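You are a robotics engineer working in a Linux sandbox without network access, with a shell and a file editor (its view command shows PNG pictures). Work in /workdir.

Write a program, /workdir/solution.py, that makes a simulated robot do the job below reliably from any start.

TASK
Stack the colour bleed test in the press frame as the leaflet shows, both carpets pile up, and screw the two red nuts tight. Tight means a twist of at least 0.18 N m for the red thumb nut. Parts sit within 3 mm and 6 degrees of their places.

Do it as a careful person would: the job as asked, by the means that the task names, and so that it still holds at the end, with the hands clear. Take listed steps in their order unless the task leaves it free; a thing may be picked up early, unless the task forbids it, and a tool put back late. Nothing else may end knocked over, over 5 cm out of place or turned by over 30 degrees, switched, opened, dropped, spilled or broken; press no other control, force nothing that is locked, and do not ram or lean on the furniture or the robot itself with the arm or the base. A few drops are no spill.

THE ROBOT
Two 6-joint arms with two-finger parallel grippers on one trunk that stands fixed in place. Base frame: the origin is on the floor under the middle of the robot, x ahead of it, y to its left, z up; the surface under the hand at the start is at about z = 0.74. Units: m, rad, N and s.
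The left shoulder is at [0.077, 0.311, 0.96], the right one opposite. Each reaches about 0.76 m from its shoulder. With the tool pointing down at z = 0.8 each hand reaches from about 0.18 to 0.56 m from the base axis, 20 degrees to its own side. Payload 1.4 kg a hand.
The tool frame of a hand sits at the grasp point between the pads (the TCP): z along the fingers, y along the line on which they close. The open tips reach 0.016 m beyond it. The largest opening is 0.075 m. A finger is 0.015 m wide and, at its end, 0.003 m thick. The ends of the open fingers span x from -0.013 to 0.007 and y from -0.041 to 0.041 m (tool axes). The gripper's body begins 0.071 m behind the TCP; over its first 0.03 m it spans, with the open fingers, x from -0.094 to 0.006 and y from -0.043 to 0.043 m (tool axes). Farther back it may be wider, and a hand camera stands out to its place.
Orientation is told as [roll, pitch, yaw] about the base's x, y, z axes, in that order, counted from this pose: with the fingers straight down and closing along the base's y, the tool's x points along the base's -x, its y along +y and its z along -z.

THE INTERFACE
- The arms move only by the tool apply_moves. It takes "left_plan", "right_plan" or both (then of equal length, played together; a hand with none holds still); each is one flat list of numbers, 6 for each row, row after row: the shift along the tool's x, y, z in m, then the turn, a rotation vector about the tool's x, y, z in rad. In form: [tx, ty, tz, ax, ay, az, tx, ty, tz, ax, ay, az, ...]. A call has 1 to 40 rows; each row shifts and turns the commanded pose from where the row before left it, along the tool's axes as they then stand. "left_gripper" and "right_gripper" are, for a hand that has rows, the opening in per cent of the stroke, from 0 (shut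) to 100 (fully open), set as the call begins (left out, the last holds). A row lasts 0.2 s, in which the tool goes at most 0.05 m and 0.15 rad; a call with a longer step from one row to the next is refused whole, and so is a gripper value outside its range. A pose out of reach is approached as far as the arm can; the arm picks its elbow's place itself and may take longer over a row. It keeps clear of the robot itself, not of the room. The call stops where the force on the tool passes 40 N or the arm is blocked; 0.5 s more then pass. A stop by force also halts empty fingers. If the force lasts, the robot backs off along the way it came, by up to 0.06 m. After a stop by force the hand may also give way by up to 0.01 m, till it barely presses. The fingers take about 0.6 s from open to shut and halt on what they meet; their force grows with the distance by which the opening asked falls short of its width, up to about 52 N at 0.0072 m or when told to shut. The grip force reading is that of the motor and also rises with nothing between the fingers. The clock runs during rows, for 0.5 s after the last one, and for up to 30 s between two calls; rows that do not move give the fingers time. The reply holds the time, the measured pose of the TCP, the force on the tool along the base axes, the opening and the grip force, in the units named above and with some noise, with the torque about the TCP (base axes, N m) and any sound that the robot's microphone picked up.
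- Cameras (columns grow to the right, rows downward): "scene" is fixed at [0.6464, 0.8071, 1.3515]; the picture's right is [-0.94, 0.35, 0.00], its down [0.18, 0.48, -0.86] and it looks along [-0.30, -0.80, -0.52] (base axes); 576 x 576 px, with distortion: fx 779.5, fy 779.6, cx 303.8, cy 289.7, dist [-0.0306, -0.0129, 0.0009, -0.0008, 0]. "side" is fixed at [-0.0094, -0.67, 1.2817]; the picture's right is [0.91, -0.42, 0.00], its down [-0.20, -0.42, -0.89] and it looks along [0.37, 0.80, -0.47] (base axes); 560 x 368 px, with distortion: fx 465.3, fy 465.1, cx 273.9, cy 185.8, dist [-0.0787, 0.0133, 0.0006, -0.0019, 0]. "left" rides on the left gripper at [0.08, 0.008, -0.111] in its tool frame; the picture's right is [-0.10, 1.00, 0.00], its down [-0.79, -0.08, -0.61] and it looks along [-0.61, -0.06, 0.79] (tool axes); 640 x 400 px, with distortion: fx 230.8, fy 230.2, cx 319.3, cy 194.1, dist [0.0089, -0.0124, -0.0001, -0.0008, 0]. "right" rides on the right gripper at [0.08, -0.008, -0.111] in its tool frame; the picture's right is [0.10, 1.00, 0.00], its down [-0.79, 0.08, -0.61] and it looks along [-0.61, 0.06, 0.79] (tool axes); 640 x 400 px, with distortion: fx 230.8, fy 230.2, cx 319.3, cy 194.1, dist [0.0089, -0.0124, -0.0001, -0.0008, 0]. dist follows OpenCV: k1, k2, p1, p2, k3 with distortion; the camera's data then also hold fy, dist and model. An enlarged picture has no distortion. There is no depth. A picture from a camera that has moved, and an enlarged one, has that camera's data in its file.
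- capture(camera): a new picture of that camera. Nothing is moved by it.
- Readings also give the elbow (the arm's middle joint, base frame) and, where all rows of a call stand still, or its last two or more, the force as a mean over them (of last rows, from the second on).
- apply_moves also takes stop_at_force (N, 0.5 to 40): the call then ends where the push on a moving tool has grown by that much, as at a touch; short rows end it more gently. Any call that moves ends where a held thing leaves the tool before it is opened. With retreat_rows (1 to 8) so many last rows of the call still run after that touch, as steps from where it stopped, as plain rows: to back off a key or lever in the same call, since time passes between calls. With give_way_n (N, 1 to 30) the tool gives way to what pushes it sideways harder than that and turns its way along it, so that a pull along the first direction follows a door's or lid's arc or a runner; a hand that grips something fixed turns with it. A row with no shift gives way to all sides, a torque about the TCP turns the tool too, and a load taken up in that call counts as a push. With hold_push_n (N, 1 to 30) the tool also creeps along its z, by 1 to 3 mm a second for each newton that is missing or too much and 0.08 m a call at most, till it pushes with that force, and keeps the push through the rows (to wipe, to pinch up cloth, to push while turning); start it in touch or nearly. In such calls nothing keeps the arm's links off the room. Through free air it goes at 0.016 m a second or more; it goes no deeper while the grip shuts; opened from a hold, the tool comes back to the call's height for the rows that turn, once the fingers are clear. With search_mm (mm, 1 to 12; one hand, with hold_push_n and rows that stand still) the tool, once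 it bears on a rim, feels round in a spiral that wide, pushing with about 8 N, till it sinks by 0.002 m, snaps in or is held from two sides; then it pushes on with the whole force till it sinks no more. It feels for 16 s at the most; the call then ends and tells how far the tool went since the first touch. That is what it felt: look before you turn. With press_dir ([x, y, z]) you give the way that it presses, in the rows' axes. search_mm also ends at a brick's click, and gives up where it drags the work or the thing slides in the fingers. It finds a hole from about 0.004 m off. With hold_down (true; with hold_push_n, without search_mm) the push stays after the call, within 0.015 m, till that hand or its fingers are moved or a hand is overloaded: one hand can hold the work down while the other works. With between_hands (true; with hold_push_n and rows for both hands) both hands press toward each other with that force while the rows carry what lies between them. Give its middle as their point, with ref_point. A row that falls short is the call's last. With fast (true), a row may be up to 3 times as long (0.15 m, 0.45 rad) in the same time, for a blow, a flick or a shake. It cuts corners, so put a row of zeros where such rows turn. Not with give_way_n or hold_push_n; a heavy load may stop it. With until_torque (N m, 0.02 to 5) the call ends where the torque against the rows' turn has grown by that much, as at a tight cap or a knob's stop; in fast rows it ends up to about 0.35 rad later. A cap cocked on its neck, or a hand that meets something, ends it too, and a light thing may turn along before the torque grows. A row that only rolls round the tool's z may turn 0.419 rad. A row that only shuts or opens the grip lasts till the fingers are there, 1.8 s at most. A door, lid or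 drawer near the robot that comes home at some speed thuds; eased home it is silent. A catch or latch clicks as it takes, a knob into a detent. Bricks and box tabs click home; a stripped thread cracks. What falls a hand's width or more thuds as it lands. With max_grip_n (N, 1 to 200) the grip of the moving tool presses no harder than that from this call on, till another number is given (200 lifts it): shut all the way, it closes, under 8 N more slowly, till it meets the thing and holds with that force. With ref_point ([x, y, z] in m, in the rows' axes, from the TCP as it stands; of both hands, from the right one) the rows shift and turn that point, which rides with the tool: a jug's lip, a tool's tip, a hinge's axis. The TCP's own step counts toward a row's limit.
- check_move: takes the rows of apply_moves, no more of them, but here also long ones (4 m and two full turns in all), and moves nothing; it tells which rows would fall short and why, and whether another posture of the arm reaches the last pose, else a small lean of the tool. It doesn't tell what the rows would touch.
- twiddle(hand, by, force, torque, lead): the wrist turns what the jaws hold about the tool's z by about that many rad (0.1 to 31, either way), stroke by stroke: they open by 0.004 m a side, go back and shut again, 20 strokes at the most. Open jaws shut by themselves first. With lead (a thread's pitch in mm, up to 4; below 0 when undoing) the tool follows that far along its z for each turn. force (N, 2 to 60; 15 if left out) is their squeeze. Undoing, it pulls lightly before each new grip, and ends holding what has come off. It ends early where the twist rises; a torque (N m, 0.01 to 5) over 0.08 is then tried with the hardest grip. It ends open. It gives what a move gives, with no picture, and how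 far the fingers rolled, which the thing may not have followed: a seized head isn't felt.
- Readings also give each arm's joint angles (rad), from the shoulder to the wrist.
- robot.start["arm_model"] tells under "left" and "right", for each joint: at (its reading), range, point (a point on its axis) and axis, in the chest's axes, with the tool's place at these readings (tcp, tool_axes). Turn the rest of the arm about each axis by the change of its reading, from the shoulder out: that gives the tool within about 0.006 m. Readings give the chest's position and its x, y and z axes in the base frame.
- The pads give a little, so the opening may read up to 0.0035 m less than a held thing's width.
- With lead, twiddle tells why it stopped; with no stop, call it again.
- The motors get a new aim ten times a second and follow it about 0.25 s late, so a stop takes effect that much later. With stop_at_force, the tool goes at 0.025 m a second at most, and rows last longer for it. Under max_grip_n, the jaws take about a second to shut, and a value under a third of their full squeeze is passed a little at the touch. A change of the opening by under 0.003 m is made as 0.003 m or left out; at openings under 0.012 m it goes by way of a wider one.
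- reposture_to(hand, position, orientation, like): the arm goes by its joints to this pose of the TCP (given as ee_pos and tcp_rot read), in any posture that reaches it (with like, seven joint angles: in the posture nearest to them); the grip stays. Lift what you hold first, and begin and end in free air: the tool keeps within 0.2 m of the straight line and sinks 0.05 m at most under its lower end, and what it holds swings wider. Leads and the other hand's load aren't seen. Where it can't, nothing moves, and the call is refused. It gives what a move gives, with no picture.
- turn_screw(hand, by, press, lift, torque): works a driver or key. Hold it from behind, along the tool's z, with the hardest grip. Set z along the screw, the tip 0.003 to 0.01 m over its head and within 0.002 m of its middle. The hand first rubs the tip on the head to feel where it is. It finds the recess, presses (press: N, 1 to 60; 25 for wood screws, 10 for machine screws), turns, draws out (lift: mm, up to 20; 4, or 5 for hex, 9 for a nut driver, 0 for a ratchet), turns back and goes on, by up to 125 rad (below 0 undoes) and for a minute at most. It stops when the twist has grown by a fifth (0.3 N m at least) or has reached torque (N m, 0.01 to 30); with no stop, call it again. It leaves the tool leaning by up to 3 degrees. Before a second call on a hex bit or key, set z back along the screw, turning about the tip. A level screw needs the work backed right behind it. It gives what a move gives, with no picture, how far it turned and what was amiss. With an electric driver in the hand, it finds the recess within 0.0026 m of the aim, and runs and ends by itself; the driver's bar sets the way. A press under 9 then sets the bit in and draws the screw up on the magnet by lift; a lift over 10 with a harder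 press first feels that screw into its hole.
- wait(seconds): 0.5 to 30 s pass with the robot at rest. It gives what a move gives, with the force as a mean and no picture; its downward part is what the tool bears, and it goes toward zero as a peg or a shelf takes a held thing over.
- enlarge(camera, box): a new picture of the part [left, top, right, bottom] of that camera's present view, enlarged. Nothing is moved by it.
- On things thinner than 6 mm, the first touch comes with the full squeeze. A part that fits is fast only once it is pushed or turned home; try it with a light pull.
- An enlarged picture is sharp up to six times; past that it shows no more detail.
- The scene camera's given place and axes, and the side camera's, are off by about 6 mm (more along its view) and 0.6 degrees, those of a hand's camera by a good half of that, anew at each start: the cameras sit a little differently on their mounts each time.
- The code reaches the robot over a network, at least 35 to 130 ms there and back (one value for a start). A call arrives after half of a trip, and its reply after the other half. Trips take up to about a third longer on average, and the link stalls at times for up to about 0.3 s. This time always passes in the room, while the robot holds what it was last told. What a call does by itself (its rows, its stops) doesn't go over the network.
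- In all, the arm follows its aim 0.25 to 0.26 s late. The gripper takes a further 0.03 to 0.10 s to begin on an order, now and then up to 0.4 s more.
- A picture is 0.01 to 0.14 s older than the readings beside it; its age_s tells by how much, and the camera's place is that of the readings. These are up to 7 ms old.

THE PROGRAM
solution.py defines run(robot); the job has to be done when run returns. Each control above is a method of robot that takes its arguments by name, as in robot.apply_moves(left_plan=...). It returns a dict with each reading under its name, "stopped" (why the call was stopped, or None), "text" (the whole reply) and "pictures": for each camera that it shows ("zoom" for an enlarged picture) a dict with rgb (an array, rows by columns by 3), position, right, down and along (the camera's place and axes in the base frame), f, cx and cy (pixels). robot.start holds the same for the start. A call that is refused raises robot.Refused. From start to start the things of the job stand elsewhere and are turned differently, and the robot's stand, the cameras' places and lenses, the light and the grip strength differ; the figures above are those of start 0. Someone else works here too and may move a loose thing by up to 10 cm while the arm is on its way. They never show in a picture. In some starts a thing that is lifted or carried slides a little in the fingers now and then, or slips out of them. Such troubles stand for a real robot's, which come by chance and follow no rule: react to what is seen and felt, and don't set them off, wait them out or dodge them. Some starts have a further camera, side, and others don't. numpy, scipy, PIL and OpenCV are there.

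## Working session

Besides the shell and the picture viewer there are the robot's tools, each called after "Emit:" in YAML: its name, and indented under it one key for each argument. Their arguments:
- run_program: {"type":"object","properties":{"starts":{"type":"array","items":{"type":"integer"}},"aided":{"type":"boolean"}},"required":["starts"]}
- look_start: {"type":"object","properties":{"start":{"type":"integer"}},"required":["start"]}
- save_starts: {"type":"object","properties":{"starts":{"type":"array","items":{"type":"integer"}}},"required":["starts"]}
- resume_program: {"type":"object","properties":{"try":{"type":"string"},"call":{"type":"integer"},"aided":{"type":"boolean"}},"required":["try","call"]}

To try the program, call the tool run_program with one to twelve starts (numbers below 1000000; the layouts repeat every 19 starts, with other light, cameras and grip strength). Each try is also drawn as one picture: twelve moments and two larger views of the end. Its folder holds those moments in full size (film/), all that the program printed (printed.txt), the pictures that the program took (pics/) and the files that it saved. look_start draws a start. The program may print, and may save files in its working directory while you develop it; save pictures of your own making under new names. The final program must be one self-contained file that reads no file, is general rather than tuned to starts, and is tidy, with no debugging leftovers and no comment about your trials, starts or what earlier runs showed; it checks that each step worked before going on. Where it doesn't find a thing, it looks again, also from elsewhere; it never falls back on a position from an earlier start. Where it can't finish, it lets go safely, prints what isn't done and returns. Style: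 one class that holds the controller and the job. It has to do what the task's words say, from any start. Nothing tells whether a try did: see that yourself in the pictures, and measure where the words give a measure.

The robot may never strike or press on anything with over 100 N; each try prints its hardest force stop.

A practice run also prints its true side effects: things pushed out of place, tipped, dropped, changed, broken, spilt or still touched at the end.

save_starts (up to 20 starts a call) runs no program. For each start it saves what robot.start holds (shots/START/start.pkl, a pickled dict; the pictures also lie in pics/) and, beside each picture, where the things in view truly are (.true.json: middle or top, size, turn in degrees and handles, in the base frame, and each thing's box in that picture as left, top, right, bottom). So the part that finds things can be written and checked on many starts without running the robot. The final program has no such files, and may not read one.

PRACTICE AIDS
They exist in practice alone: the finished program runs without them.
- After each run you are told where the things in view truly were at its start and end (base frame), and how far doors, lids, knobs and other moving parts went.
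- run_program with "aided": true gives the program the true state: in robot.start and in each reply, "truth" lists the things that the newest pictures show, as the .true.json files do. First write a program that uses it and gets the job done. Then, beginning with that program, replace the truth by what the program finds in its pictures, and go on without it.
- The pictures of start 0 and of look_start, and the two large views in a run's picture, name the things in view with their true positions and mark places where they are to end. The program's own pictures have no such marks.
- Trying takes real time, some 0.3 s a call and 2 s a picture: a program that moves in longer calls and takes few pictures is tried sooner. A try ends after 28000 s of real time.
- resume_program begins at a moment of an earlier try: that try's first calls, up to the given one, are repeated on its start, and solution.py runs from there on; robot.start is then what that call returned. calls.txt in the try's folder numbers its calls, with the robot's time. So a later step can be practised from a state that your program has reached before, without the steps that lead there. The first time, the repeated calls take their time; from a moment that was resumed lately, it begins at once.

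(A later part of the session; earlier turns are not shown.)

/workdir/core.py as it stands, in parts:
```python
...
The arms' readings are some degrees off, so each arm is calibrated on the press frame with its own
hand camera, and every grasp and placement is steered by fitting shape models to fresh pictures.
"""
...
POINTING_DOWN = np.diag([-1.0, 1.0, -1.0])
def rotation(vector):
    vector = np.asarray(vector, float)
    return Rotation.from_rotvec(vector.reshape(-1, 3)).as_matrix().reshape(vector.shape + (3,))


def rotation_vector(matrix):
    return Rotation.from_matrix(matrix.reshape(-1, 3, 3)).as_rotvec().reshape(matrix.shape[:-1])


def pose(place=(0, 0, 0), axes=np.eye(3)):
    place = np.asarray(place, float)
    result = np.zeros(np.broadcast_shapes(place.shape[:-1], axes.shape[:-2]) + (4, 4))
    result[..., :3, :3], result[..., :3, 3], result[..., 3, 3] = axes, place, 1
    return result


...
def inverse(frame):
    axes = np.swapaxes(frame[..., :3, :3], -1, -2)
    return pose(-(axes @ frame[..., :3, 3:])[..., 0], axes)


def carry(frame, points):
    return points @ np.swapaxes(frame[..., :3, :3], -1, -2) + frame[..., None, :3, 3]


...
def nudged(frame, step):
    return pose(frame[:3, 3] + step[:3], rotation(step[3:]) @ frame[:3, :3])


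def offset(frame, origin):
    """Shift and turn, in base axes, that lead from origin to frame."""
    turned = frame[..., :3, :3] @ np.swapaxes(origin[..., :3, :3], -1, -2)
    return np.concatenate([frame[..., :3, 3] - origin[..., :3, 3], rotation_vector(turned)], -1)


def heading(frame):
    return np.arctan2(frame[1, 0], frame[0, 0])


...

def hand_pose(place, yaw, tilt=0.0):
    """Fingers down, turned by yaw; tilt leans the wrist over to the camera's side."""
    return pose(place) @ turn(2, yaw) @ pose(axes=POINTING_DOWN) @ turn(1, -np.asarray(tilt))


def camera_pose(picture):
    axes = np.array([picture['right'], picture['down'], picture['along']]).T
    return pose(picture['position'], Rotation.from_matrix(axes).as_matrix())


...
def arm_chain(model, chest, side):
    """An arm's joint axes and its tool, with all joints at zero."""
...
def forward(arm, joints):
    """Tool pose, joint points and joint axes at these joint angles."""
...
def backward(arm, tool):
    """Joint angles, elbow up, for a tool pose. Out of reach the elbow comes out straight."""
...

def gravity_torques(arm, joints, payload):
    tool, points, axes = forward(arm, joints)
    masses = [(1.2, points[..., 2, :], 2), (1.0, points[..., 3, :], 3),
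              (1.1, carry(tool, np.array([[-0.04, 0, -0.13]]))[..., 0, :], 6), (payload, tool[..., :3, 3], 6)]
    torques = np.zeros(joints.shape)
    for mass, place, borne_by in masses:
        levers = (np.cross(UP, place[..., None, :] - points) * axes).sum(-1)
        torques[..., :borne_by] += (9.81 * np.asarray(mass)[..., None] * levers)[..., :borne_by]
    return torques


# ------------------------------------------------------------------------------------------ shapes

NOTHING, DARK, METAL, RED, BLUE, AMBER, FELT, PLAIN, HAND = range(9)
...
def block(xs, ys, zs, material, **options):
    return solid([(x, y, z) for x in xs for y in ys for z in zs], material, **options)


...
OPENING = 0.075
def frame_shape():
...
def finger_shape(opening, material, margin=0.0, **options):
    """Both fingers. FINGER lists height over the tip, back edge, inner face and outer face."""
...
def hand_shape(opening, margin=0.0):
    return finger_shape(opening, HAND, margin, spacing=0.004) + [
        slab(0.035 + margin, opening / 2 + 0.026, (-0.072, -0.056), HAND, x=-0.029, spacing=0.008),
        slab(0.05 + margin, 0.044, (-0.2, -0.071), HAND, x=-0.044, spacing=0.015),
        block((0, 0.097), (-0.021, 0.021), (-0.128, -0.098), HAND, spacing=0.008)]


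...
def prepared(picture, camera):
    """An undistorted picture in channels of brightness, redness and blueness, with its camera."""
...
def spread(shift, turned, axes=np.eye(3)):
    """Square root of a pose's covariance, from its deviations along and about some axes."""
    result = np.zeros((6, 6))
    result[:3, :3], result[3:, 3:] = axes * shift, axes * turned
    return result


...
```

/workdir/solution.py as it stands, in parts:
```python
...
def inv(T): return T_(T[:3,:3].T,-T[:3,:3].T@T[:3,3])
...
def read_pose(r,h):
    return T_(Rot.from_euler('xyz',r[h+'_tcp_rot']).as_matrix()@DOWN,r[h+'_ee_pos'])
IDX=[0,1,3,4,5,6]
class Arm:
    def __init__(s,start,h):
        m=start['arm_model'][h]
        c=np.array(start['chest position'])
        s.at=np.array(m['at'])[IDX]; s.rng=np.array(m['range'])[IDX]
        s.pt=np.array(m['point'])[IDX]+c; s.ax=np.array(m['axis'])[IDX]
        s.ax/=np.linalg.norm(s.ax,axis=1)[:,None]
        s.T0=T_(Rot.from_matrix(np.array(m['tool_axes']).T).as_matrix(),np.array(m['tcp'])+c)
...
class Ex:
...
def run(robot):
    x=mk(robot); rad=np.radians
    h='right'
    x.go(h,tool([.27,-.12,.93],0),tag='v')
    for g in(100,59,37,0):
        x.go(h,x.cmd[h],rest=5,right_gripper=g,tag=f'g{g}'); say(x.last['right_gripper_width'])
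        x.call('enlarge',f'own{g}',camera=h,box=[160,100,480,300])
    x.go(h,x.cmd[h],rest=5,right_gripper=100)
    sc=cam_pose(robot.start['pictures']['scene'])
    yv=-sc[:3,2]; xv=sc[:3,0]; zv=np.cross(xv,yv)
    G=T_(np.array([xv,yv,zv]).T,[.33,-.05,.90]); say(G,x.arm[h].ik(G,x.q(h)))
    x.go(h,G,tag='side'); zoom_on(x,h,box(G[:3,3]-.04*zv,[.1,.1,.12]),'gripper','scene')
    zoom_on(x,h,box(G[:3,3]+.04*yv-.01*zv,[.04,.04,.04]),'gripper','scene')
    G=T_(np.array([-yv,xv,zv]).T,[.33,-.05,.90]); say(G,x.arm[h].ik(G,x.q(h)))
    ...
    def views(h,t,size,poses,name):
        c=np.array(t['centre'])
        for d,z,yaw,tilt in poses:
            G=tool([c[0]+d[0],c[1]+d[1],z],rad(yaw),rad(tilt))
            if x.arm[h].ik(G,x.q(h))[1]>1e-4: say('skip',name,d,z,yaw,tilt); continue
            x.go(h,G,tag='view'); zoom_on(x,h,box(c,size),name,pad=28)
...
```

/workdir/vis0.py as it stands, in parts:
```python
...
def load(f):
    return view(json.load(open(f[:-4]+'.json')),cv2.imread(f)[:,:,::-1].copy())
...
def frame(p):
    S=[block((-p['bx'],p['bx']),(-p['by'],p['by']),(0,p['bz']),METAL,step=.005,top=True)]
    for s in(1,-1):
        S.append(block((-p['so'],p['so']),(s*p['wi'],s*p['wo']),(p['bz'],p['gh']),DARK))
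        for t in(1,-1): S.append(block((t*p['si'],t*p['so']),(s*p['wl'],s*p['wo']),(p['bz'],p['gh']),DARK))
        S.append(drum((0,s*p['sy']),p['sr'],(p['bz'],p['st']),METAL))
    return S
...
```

View /workdir/view/a.png

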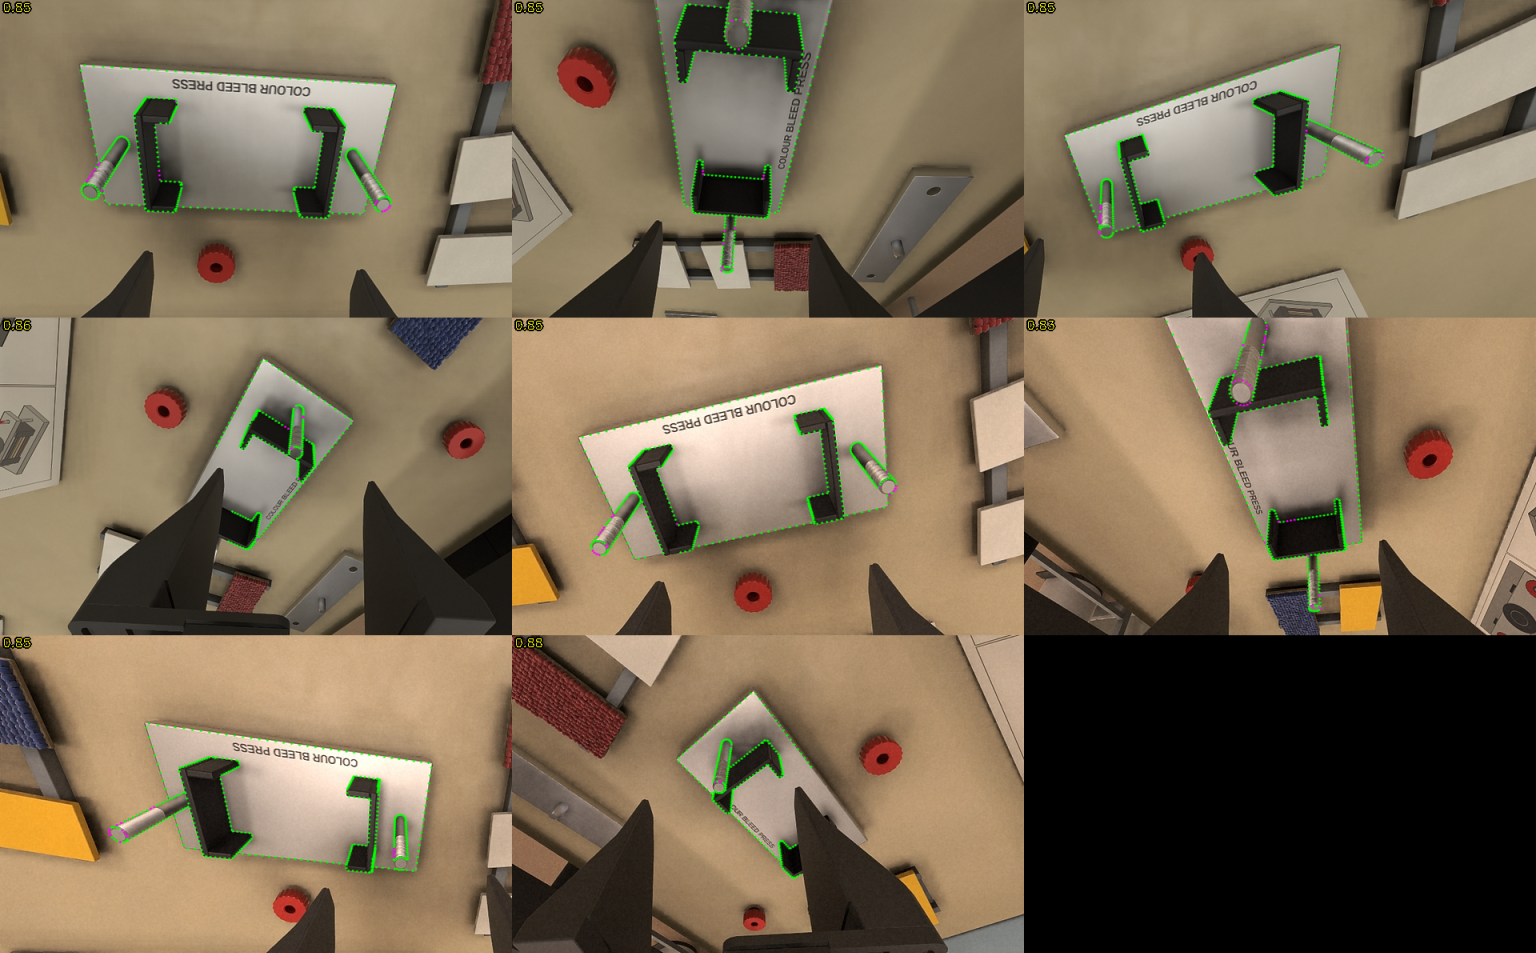

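```bash
cd /workdir && cat > job_a.py <<'E'


# --------------------------------------------------------------------------------------------- job

TABLE = 0.74
JOINT_LAG = np.array([3.5, 7, 7, 4, 3, 4]) * 1e-3
ARM_DOUBT = np.r_[[0.03, 0.03, 0.03, 0.04, 0.04, 0.07], [0, 0.005, 0.008, 0.03, 0.03, 0.03], [0.0015] * 6,
                  [0.001] * 3, [0.007] * 3]
FRAME_DOUBT = np.array([0.05, 0.05, 0.002, 0, 0, 0.2])


class Trouble(Exception):
    """A step did not work out."""


class BleedTestJob:
    def __init__(self, robot):
        self.robot, self.reading = robot, robot.start
        self.hands = [self.new_hand('left', 1), self.new_hand('right', -1)]
        self.frame = SimpleNamespace(name='frame', shape=frame_shape(), pose=None)
        self.things = []
        self.furniture = [([block((0, 1), (-1, 1), (TABLE - 0.2, TABLE), PLAIN, spacing=1)], np.eye(4)),
                          ([block((-0.1, 0.175), (-0.41, 0.41), (0.805, 0.873), HAND, spacing=0.01)], np.eye(4))]

    def new_hand(self, name, side):
        start = self.robot.start
        hand = SimpleNamespace(
            name=name, side=side, arm=arm_chain(start['arm_model'][name], start['chest position'], side),
            errors=np.zeros(len(ARM_DOUBT)), sightings=[], ways=np.zeros(6), bias=np.zeros(6), payload=0.0,
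            held=None, grip=None, opening=OPENING)
        hand.command = self.read_pose(hand)
        hand.joints = joints_for(hand.arm, hand.command)
        hand.mount = hand.stated_mount = inverse(hand.command) @ camera_pose(start['pictures'][name])
        return hand

    # ----------------------------------------------------------------------------- the arms' true poses

    def read_pose(self, hand):
        axes = Rotation.from_euler('xyz', self.reading[hand.name + '_tcp_rot']).as_matrix() @ POINTING_DOWN
        return pose(self.reading[hand.name + '_ee_pos'], axes)

    def tool(self, hand, joints=None):
        """Where the tool truly is at these joint readings, or at the present ones."""
        return corrected(hand.arm, hand.errors, hand.joints if joints is None else joints, hand.ways, hand.payload)

    def aim(self, hand, tool):
        """The joint readings that put the tool truly at this pose."""
        joints = wanted = backward(hand.arm, tool)
        for _ in range(4):
            joints = joints + wanted - backward(hand.arm, self.tool(hand, joints))
        return joints

    def calibrate(self):
        """Fits both arms' errors and the frame's pose to all sightings of the frame."""
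        doubt, count = np.r_[FRAME_DOUBT, ARM_DOUBT, ARM_DOUBT], len(ARM_DOUBT)

        def misfits(errors):
            frames = pose(self.frame_guess[:3, 3] + errors[:, :3], rotation(errors[:, 3:6]) @ self.frame_guess[:3, :3])
            parts = []
            for i, hand in enumerate(self.hands):
                if hand.sightings:
                    joints, ways, payload, seen, whitening = map(np.array, zip(*hand.sightings))
                    own = errors[:, None, 6 + i * count:6 + (i + 1) * count]
                    found = corrected(hand.arm, own, joints, ways, payload) @ hand.mount @ seen
                    parts.append((whitening @ offset(found, frames[:, None])[..., None])[..., 0])
            return np.concatenate(parts, 1)

        scaled = np.r_[offset(self.frame.pose, self.frame_guess), self.hands[0].errors, self.hands[1].errors]
        scaled = scaled / np.maximum(doubt, 1e-9)
        for round_ in range(4):
            values = misfits((scaled + 1e-3 * np.eye(len(doubt) + 1, len(doubt), -1)) * doubt)
            trust = 1 / np.sqrt(1 + (round_ > 1) * (values[0] ** 2).sum(1, keepdims=True) / 25)
            slopes = ((values[1:] - values[0]) * trust).reshape(len(doubt), -1) / 1e-3
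            scaled -= np.linalg.solve(slopes @ slopes.T + np.eye(len(doubt)), slopes @ (values[0] * trust).ravel() + scaled)
        frame_step, self.hands[0].errors, self.hands[1].errors = np.split(scaled * doubt, [6, 6 + count])
        self.frame.pose = nudged(self.frame_guess, frame_step)

    # ------------------------------------------------------------------------------------------ moving

    def send(self, hand, commands, **options):
        """Leads the commanded pose through these poses. Tells whether the call ran to its end."""
        steps = inverse(np.concatenate([hand.command[None], commands[:-1]])) @ commands
        rows = np.c_[steps[:, :3, 3], rotation_vector(steps[:, :3, :3])]
        self.reading = self.robot.apply_moves(**{hand.name + '_plan': rows.ravel().tolist()}, **options)
        before, hand.joints = hand.joints, joints_for(hand.arm, self.read_pose(hand))
        hand.ways = np.clip(hand.ways + (hand.joints - before) / 0.002, -1, 1)
        hand.opening = self.reading[hand.name + '_gripper_width']
        finished = not self.reading['stopped'] and 'out of reach' not in self.reading['text']
        hand.command = commands[-1] if finished else self.read_pose(hand)
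        return finished

    def follow(self, hand, path, speed=0.03, learn=True, **options):
        """Moves through a list of joint readings, leading each joint by its friction lag."""
        path = np.vstack([hand.joints, path])
        leads = [joints_for(hand.arm, hand.command) - hand.joints]
        for step in np.diff(path, axis=0):
            leads.append(np.where(np.abs(step) > 4e-4, hand.bias + JOINT_LAG * np.sign(step), leads[-1] - step))
        knots = np.vstack([path[:1] + leads[0], np.stack([path[:-1], path[1:]], 1).reshape(-1, 6) + np.repeat(leads[1:], 2, 0)])
        commands = forward(hand.arm, paced(hand.arm, knots, speed))[0]
        for rows in np.array_split(commands, 1 + len(commands) // 40):
            if not self.send(hand, rows, **options):
                return False
        if learn:
            last = path[-1] - path[-2]
            lead = knots[-1] - hand.joints
            hand.bias = np.where(np.abs(last) > 4e-4, lead - JOINT_LAG * np.sign(last), hand.bias)
        return True

    def settle(self, hand, goal, tolerance=0.0005, tries=4):
        """Corrects until the tool stands at the goal. Gives the distance that remains."""
        for attempt in range(tries + 1):
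            error = offset(goal, self.tool(hand))
            miss = max(np.linalg.norm(error[:3]), 0.05 * np.linalg.norm(error[3:]))
            if miss < tolerance or attempt == tries or not self.follow(hand, self.aim(hand, goal), speed=0.01):
                return miss

    # ------------------------------------------------------------------------------------------ seeing

    def snap(self, hand, points=None):
        """A picture from the hand's camera, enlarged on some points if they are given."""
        if points is None:
            picture = self.robot.capture(camera=hand.name)['pictures'][hand.name]
        else:
            lens = self.robot.start['pictures'][hand.name]
            local = carry(inverse(self.tool(hand) @ hand.mount), points)
            spots = local[:, :2] / np.maximum(local[:, 2:], 0.02) * lens['f'] + [lens['cx'], lens['cy']]
            size = np.array(lens['rgb'].shape[1::-1])
            low, high = np.clip(spots.min(0) - 8, 0, size), np.clip(spots.max(0) + 8, 0, size)
            half = size * max(((high - low) / size).max(), 0.2) / 2
            middle = np.clip((low + high) / 2, half, size - half)
            box = np.r_[middle - half, middle + half].round().astype(int).tolist()
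            picture = self.robot.enlarge(camera=hand.name, box=box)['pictures']['zoom']
        return prepared(picture, self.tool(hand) @ hand.mount)

    def scene(self, hand, without=()):
        """All that can hide a thing from the hand's camera."""
        things = [(t.shape, t.pose) for t in [self.frame] + self.things
                  if t.pose is not None and not any(t is other for other in without)]
        return things + self.furniture[1:] + [(hand_shape(hand.opening, 0.0015), self.tool(hand))]

    def sight_frame(self, hand, view, doubt):
        """Fits the frame in a view and, where that succeeds, keeps it for the calibration."""
        found = fit(view, self.frame.shape, self.frame.pose, self.scene(hand, [self.frame]), doubt)
        if found.score > 0.6:
            covariance = np.linalg.inv(found.information + np.eye(6)) + np.diag([0.0003 ** 2] * 3 + [0.002 ** 2] * 3)
            hand.sightings.append((hand.joints, hand.ways, hand.payload, inverse(view.camera) @ found.pose,
                                   np.linalg.inv(np.linalg.cholesky(covariance))))
            self.calibrate()
        return found

    def sight_fingers(self, hand):
        """Where the fingers lie from where the camera's mount puts them, in tool axes."""
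        shape, tool = finger_shape(hand.opening, DARK, spacing=0.0015, above=-0.04), self.tool(hand)
        view = self.snap(hand, carry(tool, box_around(np.vstack([part.edges[:, :3] for part in shape]), 0.004)))
        found = fit(view, shape, tool, [], spread([0.003] * 3, [0.003] * 3))
        return (inverse(tool) @ found.pose)[:3, 3], found.score

    # ------------------------------------------------------------------------------------- first looks

    def park(self, hand):
        self.follow(hand, self.aim(hand, hand_pose((0.24, 0.40 * hand.side, 0.98), 0.3 * hand.side)))

    def learn_arm(self, hand):
        """Looks at the frame from several sides, to calibrate the arm and its camera."""
        fingers = []
        for yaw, tilt, height in ((0, 0, 0.16), (-35, 10, 0.15), (-65, 0, 0.13), (-90, 25, 0.13), (-90, 5, 0.15),
                                  (-50, 30, 0.13), (0, 25, 0.15), (35, 15, 0.13), (55, 5, 0.16), (15, -10, 0.13)):
            for more in np.radians(np.arange(0, 31, 5)):
                turned = hand_pose(self.frame.pose[:3, 3], np.radians(yaw) * hand.side, np.radians(tilt) + more)
                sight = turned[:3, :3] @ [0.3, 0, 1]
                joints = self.aim(hand, pose(sight * height / sight[2]) @ turned)
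                if within_reach(hand.arm, joints):
                    break
            else:
                continue
            if self.follow(hand, joints):
                wide = 1 / (1 + len(hand.sightings)) ** 0.7
                points = carry(self.frame.pose, box_around(np.vstack([p.points for p in self.frame.shape]), 0.02 * wide))
                self.sight_frame(hand, self.snap(hand, points), spread([0.015 * wide] * 3, [0.05 * wide] * 3))
                if len(fingers) < 5:
                    fingers.append(self.sight_fingers(hand)[0])
        if len(hand.sightings) < 4:
            raise Trouble(f'the {hand.name} camera could not make out the press frame')
        hand.mount = pose(-np.median(fingers, 0)) @ hand.mount
        self.calibrate()
E
python - <<'E'
s=open('/workdir/core.py').read()
mark="# ------------------------------------------------------------------------------------------ shapes"
s=s.replace("def gravity_torques(",'''def joints_for(arm, tool):
    joints = backward(arm, tool)
    return 2 * joints - backward(arm, forward(arm, joints)[0])


def within_reach(arm, joints, margin=0.06):
    return (((joints > arm.limits[:, 0] + margin) & (joints < arm.limits[:, 1] - margin)).all(-1)
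            & (joints[..., 2] > 0.42 + margin) & (joints[..., 2] < 2.6))


def paced(arm, knots, speed):
    """Joint angles, one set a row, along straight legs between knots, with a soft start and end."""
    fine = np.vstack([knots[:1]] + [np.linspace(a, b, 9)[1:] for a, b in zip(knots, knots[1:])])
    tools = forward(arm, fine)[0]
    steps = offset(tools[1:], tools[:-1])
    lengths = np.maximum(np.linalg.norm(steps[:, :3], axis=1) / speed, np.linalg.norm(steps[:, 3:], axis=1) / 0.125)
    along = np.r_[0, np.cumsum(lengths + 1e-9)]
    count = int(np.ceil(along[-1])) + 2 * (along[-1] > 2)
    pace = np.minimum(np.minimum(np.arange(count) + 1, count - np.arange(count)) / 3, 1)
    marks = np.cumsum(pace) / pace.sum() * along[-1]
    return np.stack([np.interp(marks, along, column) for column in fine.T], 1)


def gravity_torques(''')
s=s.replace(mark,'''def corrected(arm, errors, joints, ways, payload):
    """The true tool pose, given errors of the joints' zeros, flex, backlash and the gripper's seat."""
    zeros, flex, backlash, seat = np.split(errors, 4, -1)
    true_joints = joints + zeros + flex * gravity_torques(arm, joints, payload) - backlash * ways
    return forward(arm, true_joints)[0] @ pose(seat[..., :3], rotation(seat[..., 3:]))


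'''+mark)
s=s.replace("def hand_pose(",'''def box_around(points, margin):
    low, high = points.min(0) - margin, points.max(0) + margin
    return np.array([(x, y, z) for x in (low[0], high[0]) for y in (low[1], high[1]) for z in (low[2], high[2])])


def hand_pose(''')
open('/workdir/core.py','w').write(s)
E
cat > devbase.py <<'E'


# ---- dev only
import pickle,time,traceback,sys
np.set_printoptions(precision=4,suppress=True,linewidth=220)
def say(*a): print(*a,file=open('out.txt','a'))
class Spy:
    def __init__(s,robot): s.r=robot; s.start=robot.start; s.Refused=robot.Refused; s.n=0; s.t=0; s.last=None; s.log=[]; s.truth=robot.start.get('truth')
    def __getattr__(s,name):
        def call(**k):
            r=getattr(s.r,name)(**k); s.n+=1; s.last=r; s.t=r.get('t',s.t)
            if 'truth' in r: s.truth=r['truth']
            s.log.append((name,k,{a:b for a,b in r.items() if a not in('pictures','text')}))
            if r.get('stopped') or 'out of reach' in r['text'] or 'sound' in r['text'] or 'heard' in r['text']:
                say('  !!',s.n,name,r.get('stopped'),[l for l in r['text'].split('\n') if not l.startswith(('left_','right_','chest','t:','truth')) and 'joints allow' not in l])
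            return r
        return call
_fit=fit
FITS=[]
def fit(view,shape,guess,others,doubt,search=True):
    m=_fit(view,shape,guess,others,doubt,search)
    if hasattr(view,'n'):
        if not hasattr(view,'im'): view.im=view.rgb.copy(); view.k=0
        for i,u in enumerate(m.line.spots):
            cv2.circle(view.im,tuple((u*16).astype(int)),10,(0,255,0) if hasattr(m.line,'support') and m.line.support[i]>.5 else (255,0,255),-1,cv2.LINE_AA,4)
        view.k+=1; cv2.putText(view.im,'%d: %.2f'%(view.n,m.score),(3,14*view.k),0,.5,(255,255,0),1)
        cv2.imwrite('v%04d.jpg'%view.n,view.im[:,:,::-1])
    return m
class Dev(BleedTestJob):
    def __init__(s,robot):
        super().__init__(Spy(robot)); s.views=[]
    def snap(s,hand,points=None):
        v=super().snap(hand,points); v.n=s.robot.n
        p=s.robot.last['pictures'][hand.name if points is None else 'zoom']
        s.views.append(dict(n=v.n,hand=hand.name,joints=hand.joints,ways=hand.ways,payload=hand.payload,opening=hand.opening,camera=v.camera,tool=s.tool(hand),focal=v.focal,centre=v.centre,full=points is None,truth=s.robot.last.get('truth'),tag=getattr(s,'tag',''),
            jpg=cv2.imencode('.jpg',v.rgb,[1,97])[1],drift=offset(camera_pose(p)@inverse(hand.stated_mount),s.read_pose(hand))))
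        return v
    def dump(s,name='state'):
        pickle.dump(dict({k:v for k,v in s.__dict__.items() if k not in('robot','views')},n=s.robot.n,start={k:v for k,v in s.robot.start.items()}),open(name+'.pkl','wb'))
    def finish_log(s):
        pickle.dump(s.views,open('views.pkl','wb')); pickle.dump(s.robot.log,open('log.pkl','wb'))
    def restore(s,path):
        d=pickle.load(open(path,'rb')); s.robot.n=d.pop('n'); s.robot.start=d.pop('start'); s.__dict__.update(d)
    @classmethod
    def resumed(cls,robot,path):
        s=cls.__new__(cls); s.robot=Spy(robot); s.views=[]; s.restore(path); return s
def guarded(job,body):
    t=time.time()
    try: body(job)
    except BaseException as e:
        say(traceback.format_exc()); print('EXC',repr(e)[:200])
    say('real',round(time.time()-t),'cpu',round(time.process_time()),'sim',job.robot.t,'calls',job.robot.n); job.finish_log()
E
cat > e4.py <<'E'
class X(Dev):
    def sight_frame(s,hand,view,doubt):
        before=s.frame.pose; m=super().sight_frame(hand,view,doubt)
        say('frame',hand.name,view.n,round(m.score,2),(offset(m.pose,before)*1e3).round(1),'drift',(s.views[-1]['drift']*1e3).round(1),'bias',(hand.bias*1e3).round(1)); return m
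    def sight_fingers(s,hand):
        r=super().sight_fingers(hand); say('   fingers',(r[0]*1e3).round(1),round(r[1],2)); return r
def body(s):
    T=[t for t in s.robot.start['truth'] if t['name']=='press frame'][0]
    s.frame_guess=s.frame.pose=pose([*T['centre'][:2],TABLE])
    for h in s.hands: s.park(h)
    for h in s.hands:
        s.learn_arm(h); s.tag='survey'
        for x,y,z,yaw,tilt in((.27,.2,.97,0,0),(.40,.22,.96,0,10),(.29,.0,.95,-.5,-5),(.40,.03,.96,-.4,15)):
            q=s.aim(h,hand_pose((x,y*h.side,z),yaw*h.side,np.radians(tilt)))
            if within_reach(h.arm,q): s.follow(h,q); s.snap(h)
            else: say('skip',x,y,q)
        s.tag=''
        rng=np.random.default_rng(1); G=hand_pose((.38,.1*h.side,.88),-1.4*h.side,.3); s.follow(h,s.aim(h,G))
        for k in range(4):
            G=nudged(G,np.r_[rng.normal(0,.002 if k%2 else .01,3),rng.normal(0,.01,3)]); out=[]
            for i in range(4):
                want=s.aim(h,G)-h.joints; q0=h.joints; s.follow(h,s.aim(h,G),speed=.01)
                say('servo',k,(want*1e3).round(1),((h.joints-q0)*1e3).round(1),(offset(G,s.tool(h))[:3]*1e3).round(1))
        s.park(h)
    for h in s.hands: say(h.name,(h.errors*1e3).round(1))
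    say('frame',s.frame.pose[:3,3],heading(s.frame.pose),T['centre']); s.dump()
def run(robot): guarded(X(robot),body)
E
cat > mk.sh <<'E'
#!/bin/bash
cd /workdir; cat core.py job_*.py devbase.py "$@" > solution.py; cat core.py job_*.py > lib.py; python -c "import solution"
E
chmod +x mk.sh; ./mk.sh e4.py; python - <<'E'
import pickle,sys
sys.path.insert(0,'/workdir')
from lib import *
class R: start=pickle.load(open('/workdir/shots/0/start.pkl','rb'))
j=BleedTestJob(R); h=j.hands[0]; print(h.joints,R.start['left_joint angles'],offset(j.tool(h),h.command))
G=hand_pose((.4,.1,.85),-1.5,.4); q=j.aim(h,G); print(q,offset(j.tool(h,q),G)); print(len(paced(h.arm,np.array([h.joints,q]),.03)))
E
```

```text
[-0.57423974  0.06987776  1.71477151  1.34607865  1.58040306 -0.57424698] [-0.572, 0.072, 0.0, 1.714, 1.347, 1.58, -0.572] [-1.18601745e-09  1.18159094e-09 -5.00813369e-09 -3.97539297e-09
 -2.10465465e-09 -1.75870267e-09]
[ 0.47900648  0.45391447  1.78526748  0.68508966  1.23236076 -0.9837089 ] [-1.11022302e-16 -5.55111512e-17  7.77156117e-16  5.73218223e-17
  1.85113893e-17  9.71546377e-18]
17
```

Emit:
run_program:
  starts: [0,2,12,15]
  aided: true

```text
start 0: the program ran to its end; ended at 121 s after 102 calls; force stops 0; side effects: none; picture: runs/006_start0/film.png
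truly, at the start (base frame, m): red carpet specimen middle [0.31, 0.208, 0.757], turned -81.0 degrees; white felt pad middle [0.385, 0.217, 0.755], turned -80.0 degrees; amber divider plate middle [0.418, -0.179, 0.755], turned -95.0 degrees; blue carpet specimen middle [0.343, -0.175, 0.757], turned -91.0 degrees; white felt pad middle [0.459, 0.227, 0.755], turned -85.0 degrees; pressure bar middle [0.217, 0.152, 0.754], turned -86.0 degrees; press load middle [0.219, -0.186, 0.771], turned -147.0 degrees; red thumb nut middle [0.473, 0.011, 0.75], turned 32.0 degrees; red thumb nut middle [0.258, -0.101, 0.75], turned 90.0 degrees; specimen rest middle [0.38, -0.177, 0.746], turned -93.0 degrees; blue tube plug middle [0.226, 0.453, 0.747], turned 1.0 degrees; blue tube plug middle [0.306, 0.453, 0.747], turned 1.0 degrees; press frame middle [0.385, 0.025, 0.783], turned -90.0 degrees; green tube plug middle [0.266, 0.633, 0.747], turned 1.0 degrees; green tube plug middle [0.186, 0.633, 0.747], turned 1.0 degrees; yellow tube plug middle [0.346, 0.633, 0.747], turned 1.0 degrees
truly, at the end (base frame, m): red carpet specimen middle [0.31, 0.208, 0.757], turned -81.0 degrees; white felt pad middle [0.385, 0.217, 0.755], turned -80.0 degrees; amber divider plate middle [0.418, -0.179, 0.755], turned -95.0 degrees; blue carpet specimen middle [0.343, -0.175, 0.757], turned -91.0 degrees; white felt pad middle [0.459, 0.227, 0.755], turned -85.0 degrees; pressure bar middle [0.217, 0.152, 0.754], turned -86.0 degrees; press load middle [0.219, -0.186, 0.771], turned -147.0 degrees; red thumb nut middle [0.473, 0.011, 0.75], turned 32.0 degrees; red thumb nut middle [0.258, -0.101, 0.75], turned 90.0 degrees; blue tube plug middle [0.226, 0.453, 0.747], turned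 1.0 degrees; blue tube plug middle [0.306, 0.453, 0.747], turned 1.0 degrees; specimen rest middle [0.385, 0.217, 0.746], turned -83.0 degrees; green tube plug middle [0.266, 0.633, 0.747], turned 1.0 degrees; specimen rest middle [0.38, -0.177, 0.746], turned -93.0 degrees; red carpet strip middle [0.075, -0.712, 0.788], turned -180.0 degrees; orange seal ring middle [0.22, -0.765, 0.748], turned -180.0 degrees

start 2: the program ran to its end; ended at 106 s after 94 calls; force stops 0; side effects: none; picture: runs/006_start2/film.png
truly, at the start (base frame, m): red carpet specimen middle [0.46, 0.141, 0.757], turned -93.0 degrees; white felt pad middle [0.534, 0.134, 0.755], turned -92.0 degrees; amber divider plate middle [0.556, -0.298, 0.755], turned -70.0 degrees; blue carpet specimen middle [0.487, -0.326, 0.757], turned -66.0 degrees; white felt pad middle [0.609, 0.128, 0.755], turned -97.0 degrees; pressure bar middle [0.331, -0.094, 0.754], turned -65.0 degrees; press load middle [0.587, -0.043, 0.771], turned 83.0 degrees; red thumb nut middle [0.364, -0.301, 0.75], turned 0.0 degrees; red thumb nut middle [0.402, -0.225, 0.75], turned 11.0 degrees; press frame middle [0.485, -0.075, 0.783], turned -90.0 degrees; specimen rest middle [0.521, -0.312, 0.746], turned -68.0 degrees; specimen rest middle [0.534, 0.134, 0.746], turned -95.0 degrees; blue tube plug middle [0.326, 0.353, 0.747], turned 1.0 degrees; blue tube plug middle [0.406, 0.353, 0.747], turned 1.0 degrees
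truly, at the end (base frame, m): red carpet specimen middle [0.46, 0.141, 0.757], turned -93.0 degrees; white felt pad middle [0.534, 0.134, 0.755], turned -92.0 degrees; amber divider plate middle [0.556, -0.298, 0.755], turned -70.0 degrees; blue carpet specimen middle [0.487, -0.326, 0.757], turned -66.0 degrees; white felt pad middle [0.609, 0.128, 0.755], turned -97.0 degrees; pressure bar middle [0.331, -0.094, 0.754], turned -65.0 degrees; press load middle [0.587, -0.043, 0.771], turned 83.0 degrees; red thumb nut middle [0.364, -0.301, 0.75], turned 0.0 degrees; red thumb nut middle [0.402, -0.225, 0.75], turned 11.0 degrees; specimen rest middle [0.521, -0.312, 0.746], turned -68.0 degrees

start 12: the program ran to its end; ended at 118 s after 104 calls; force stops 0; side effects: none; picture: runs/006_start12/film.png
truly, at the start (base frame, m): red carpet specimen middle [0.233, 0.156, 0.757], turned -53.0 degrees; white felt pad middle [0.294, 0.199, 0.755], turned -52.0 degrees; amber divider plate middle [0.454, -0.215, 0.755], turned -82.0 degrees; blue carpet specimen middle [0.38, -0.229, 0.757], turned -78.0 degrees; white felt pad middle [0.356, 0.242, 0.755], turned -57.0 degrees; pressure bar middle [0.202, -0.009, 0.754], turned 74.0 degrees; press load middle [0.298, -0.171, 0.771], turned -167.0 degrees; red thumb nut middle [0.301, -0.092, 0.75], turned 73.0 degrees; red thumb nut middle [0.199, -0.273, 0.75], turned 115.0 degrees; specimen rest middle [0.417, -0.222, 0.746], turned -80.0 degrees; specimen rest middle [0.294, 0.199, 0.746], turned -55.0 degrees; press frame middle [0.385, -0.025, 0.783], turned -90.0 degrees; leaflet middle [0.605, -0.02, 0.873], turned -90.0 degrees; blue tube plug middle [0.306, 0.403, 0.747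], turned 1.0 degrees; blue tube plug middle [0.226, 0.403, 0.747], turned 1.0 degrees
truly, at the end (base frame, m): red carpet specimen middle [0.233, 0.156, 0.757], turned -53.0 degrees; white felt pad middle [0.294, 0.199, 0.755], turned -52.0 degrees; amber divider plate middle [0.454, -0.215, 0.755], turned -82.0 degrees; blue carpet specimen middle [0.38, -0.229, 0.757], turned -78.0 degrees; white felt pad middle [0.356, 0.242, 0.755], turned -57.0 degrees; pressure bar middle [0.202, -0.009, 0.754], turned 74.0 degrees; press load middle [0.298, -0.171, 0.771], turned -167.0 degrees; red thumb nut middle [0.301, -0.092, 0.75], turned 73.0 degrees; red thumb nut middle [0.199, -0.273, 0.75], turned 115.0 degrees; blue tube plug middle [0.226, 0.403, 0.747], turned 1.0 degrees; blue tube plug middle [0.306, 0.403, 0.747], turned 1.0 degrees; specimen rest middle [0.294, 0.199, 0.746], turned -55.0 degrees; yellow tube plug middle [0.346, 0.583, 0.747], turned 1.0 degrees; specimen rest middle [0.417, -0.222, 0.746], turned -80.0 degrees

start 15: the program ran to its end; ended at 107 s after 90 calls; force stops 0; side effects: none; picture: runs/006_start15/film.png
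truly, at the start (base frame, m): red carpet specimen middle [0.429, 0.179, 0.757], turned -87.0 degrees; white felt pad middle [0.504, 0.179, 0.755], turned -86.0 degrees; amber divider plate middle [0.491, -0.239, 0.755], turned -98.0 degrees; blue carpet specimen middle [0.417, -0.231, 0.757], turned -94.0 degrees; white felt pad middle [0.579, 0.18, 0.755], turned -91.0 degrees; pressure bar middle [0.345, 0.091, 0.754], turned -83.0 degrees; press load middle [0.6, -0.32, 0.771], turned 111.0 degrees; red thumb nut middle [0.364, -0.051, 0.75], turned -73.0 degrees; red thumb nut middle [0.43, -0.01, 0.75], turned -85.0 degrees; specimen rest middle [0.454, -0.235, 0.746], turned -96.0 degrees; specimen rest middle [0.504, 0.179, 0.746], turned -89.0 degrees; press frame middle [0.535, -0.025, 0.783], turned -90.0 degrees; blue tube plug middle [0.376, 0.403, 0.747], turned 1.0 degrees; blue tube plug middle [0.456, 0.403, 0.747], turned 1.0 degrees
truly, at the end (base frame, m): red carpet specimen middle [0.429, 0.179, 0.757], turned -87.0 degrees; white felt pad middle [0.504, 0.179, 0.755], turned -86.0 degrees; amber divider plate middle [0.491, -0.239, 0.755], turned -98.0 degrees; blue carpet specimen middle [0.417, -0.231, 0.757], turned -94.0 degrees; white felt pad middle [0.579, 0.18, 0.755], turned -91.0 degrees; pressure bar middle [0.345, 0.091, 0.754], turned -83.0 degrees; press load middle [0.6, -0.32, 0.771], turned 111.0 degrees; red thumb nut middle [0.364, -0.051, 0.75], turned -73.0 degrees; red thumb nut middle [0.43, -0.01, 0.75], turned -85.0 degrees; blue tube plug middle [0.376, 0.403, 0.747], turned 1.0 degrees; green tube plug middle [0.336, 0.583, 0.747], turned 1.0 degrees; blue tube plug middle [0.456, 0.403, 0.747], turned 1.0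 degrees; green tube plug middle [0.416, 0.583, 0.747], turned 1.0 degrees; specimen rest middle [0.454, -0.235, 0.746], turned -96.0 degrees; yellow tube plug middle [0.496, 0.583, 0.747], turned 1.0 degrees; red carpet strip middle [0.225, -0.762, 0.788], turned -180.0 degrees
```

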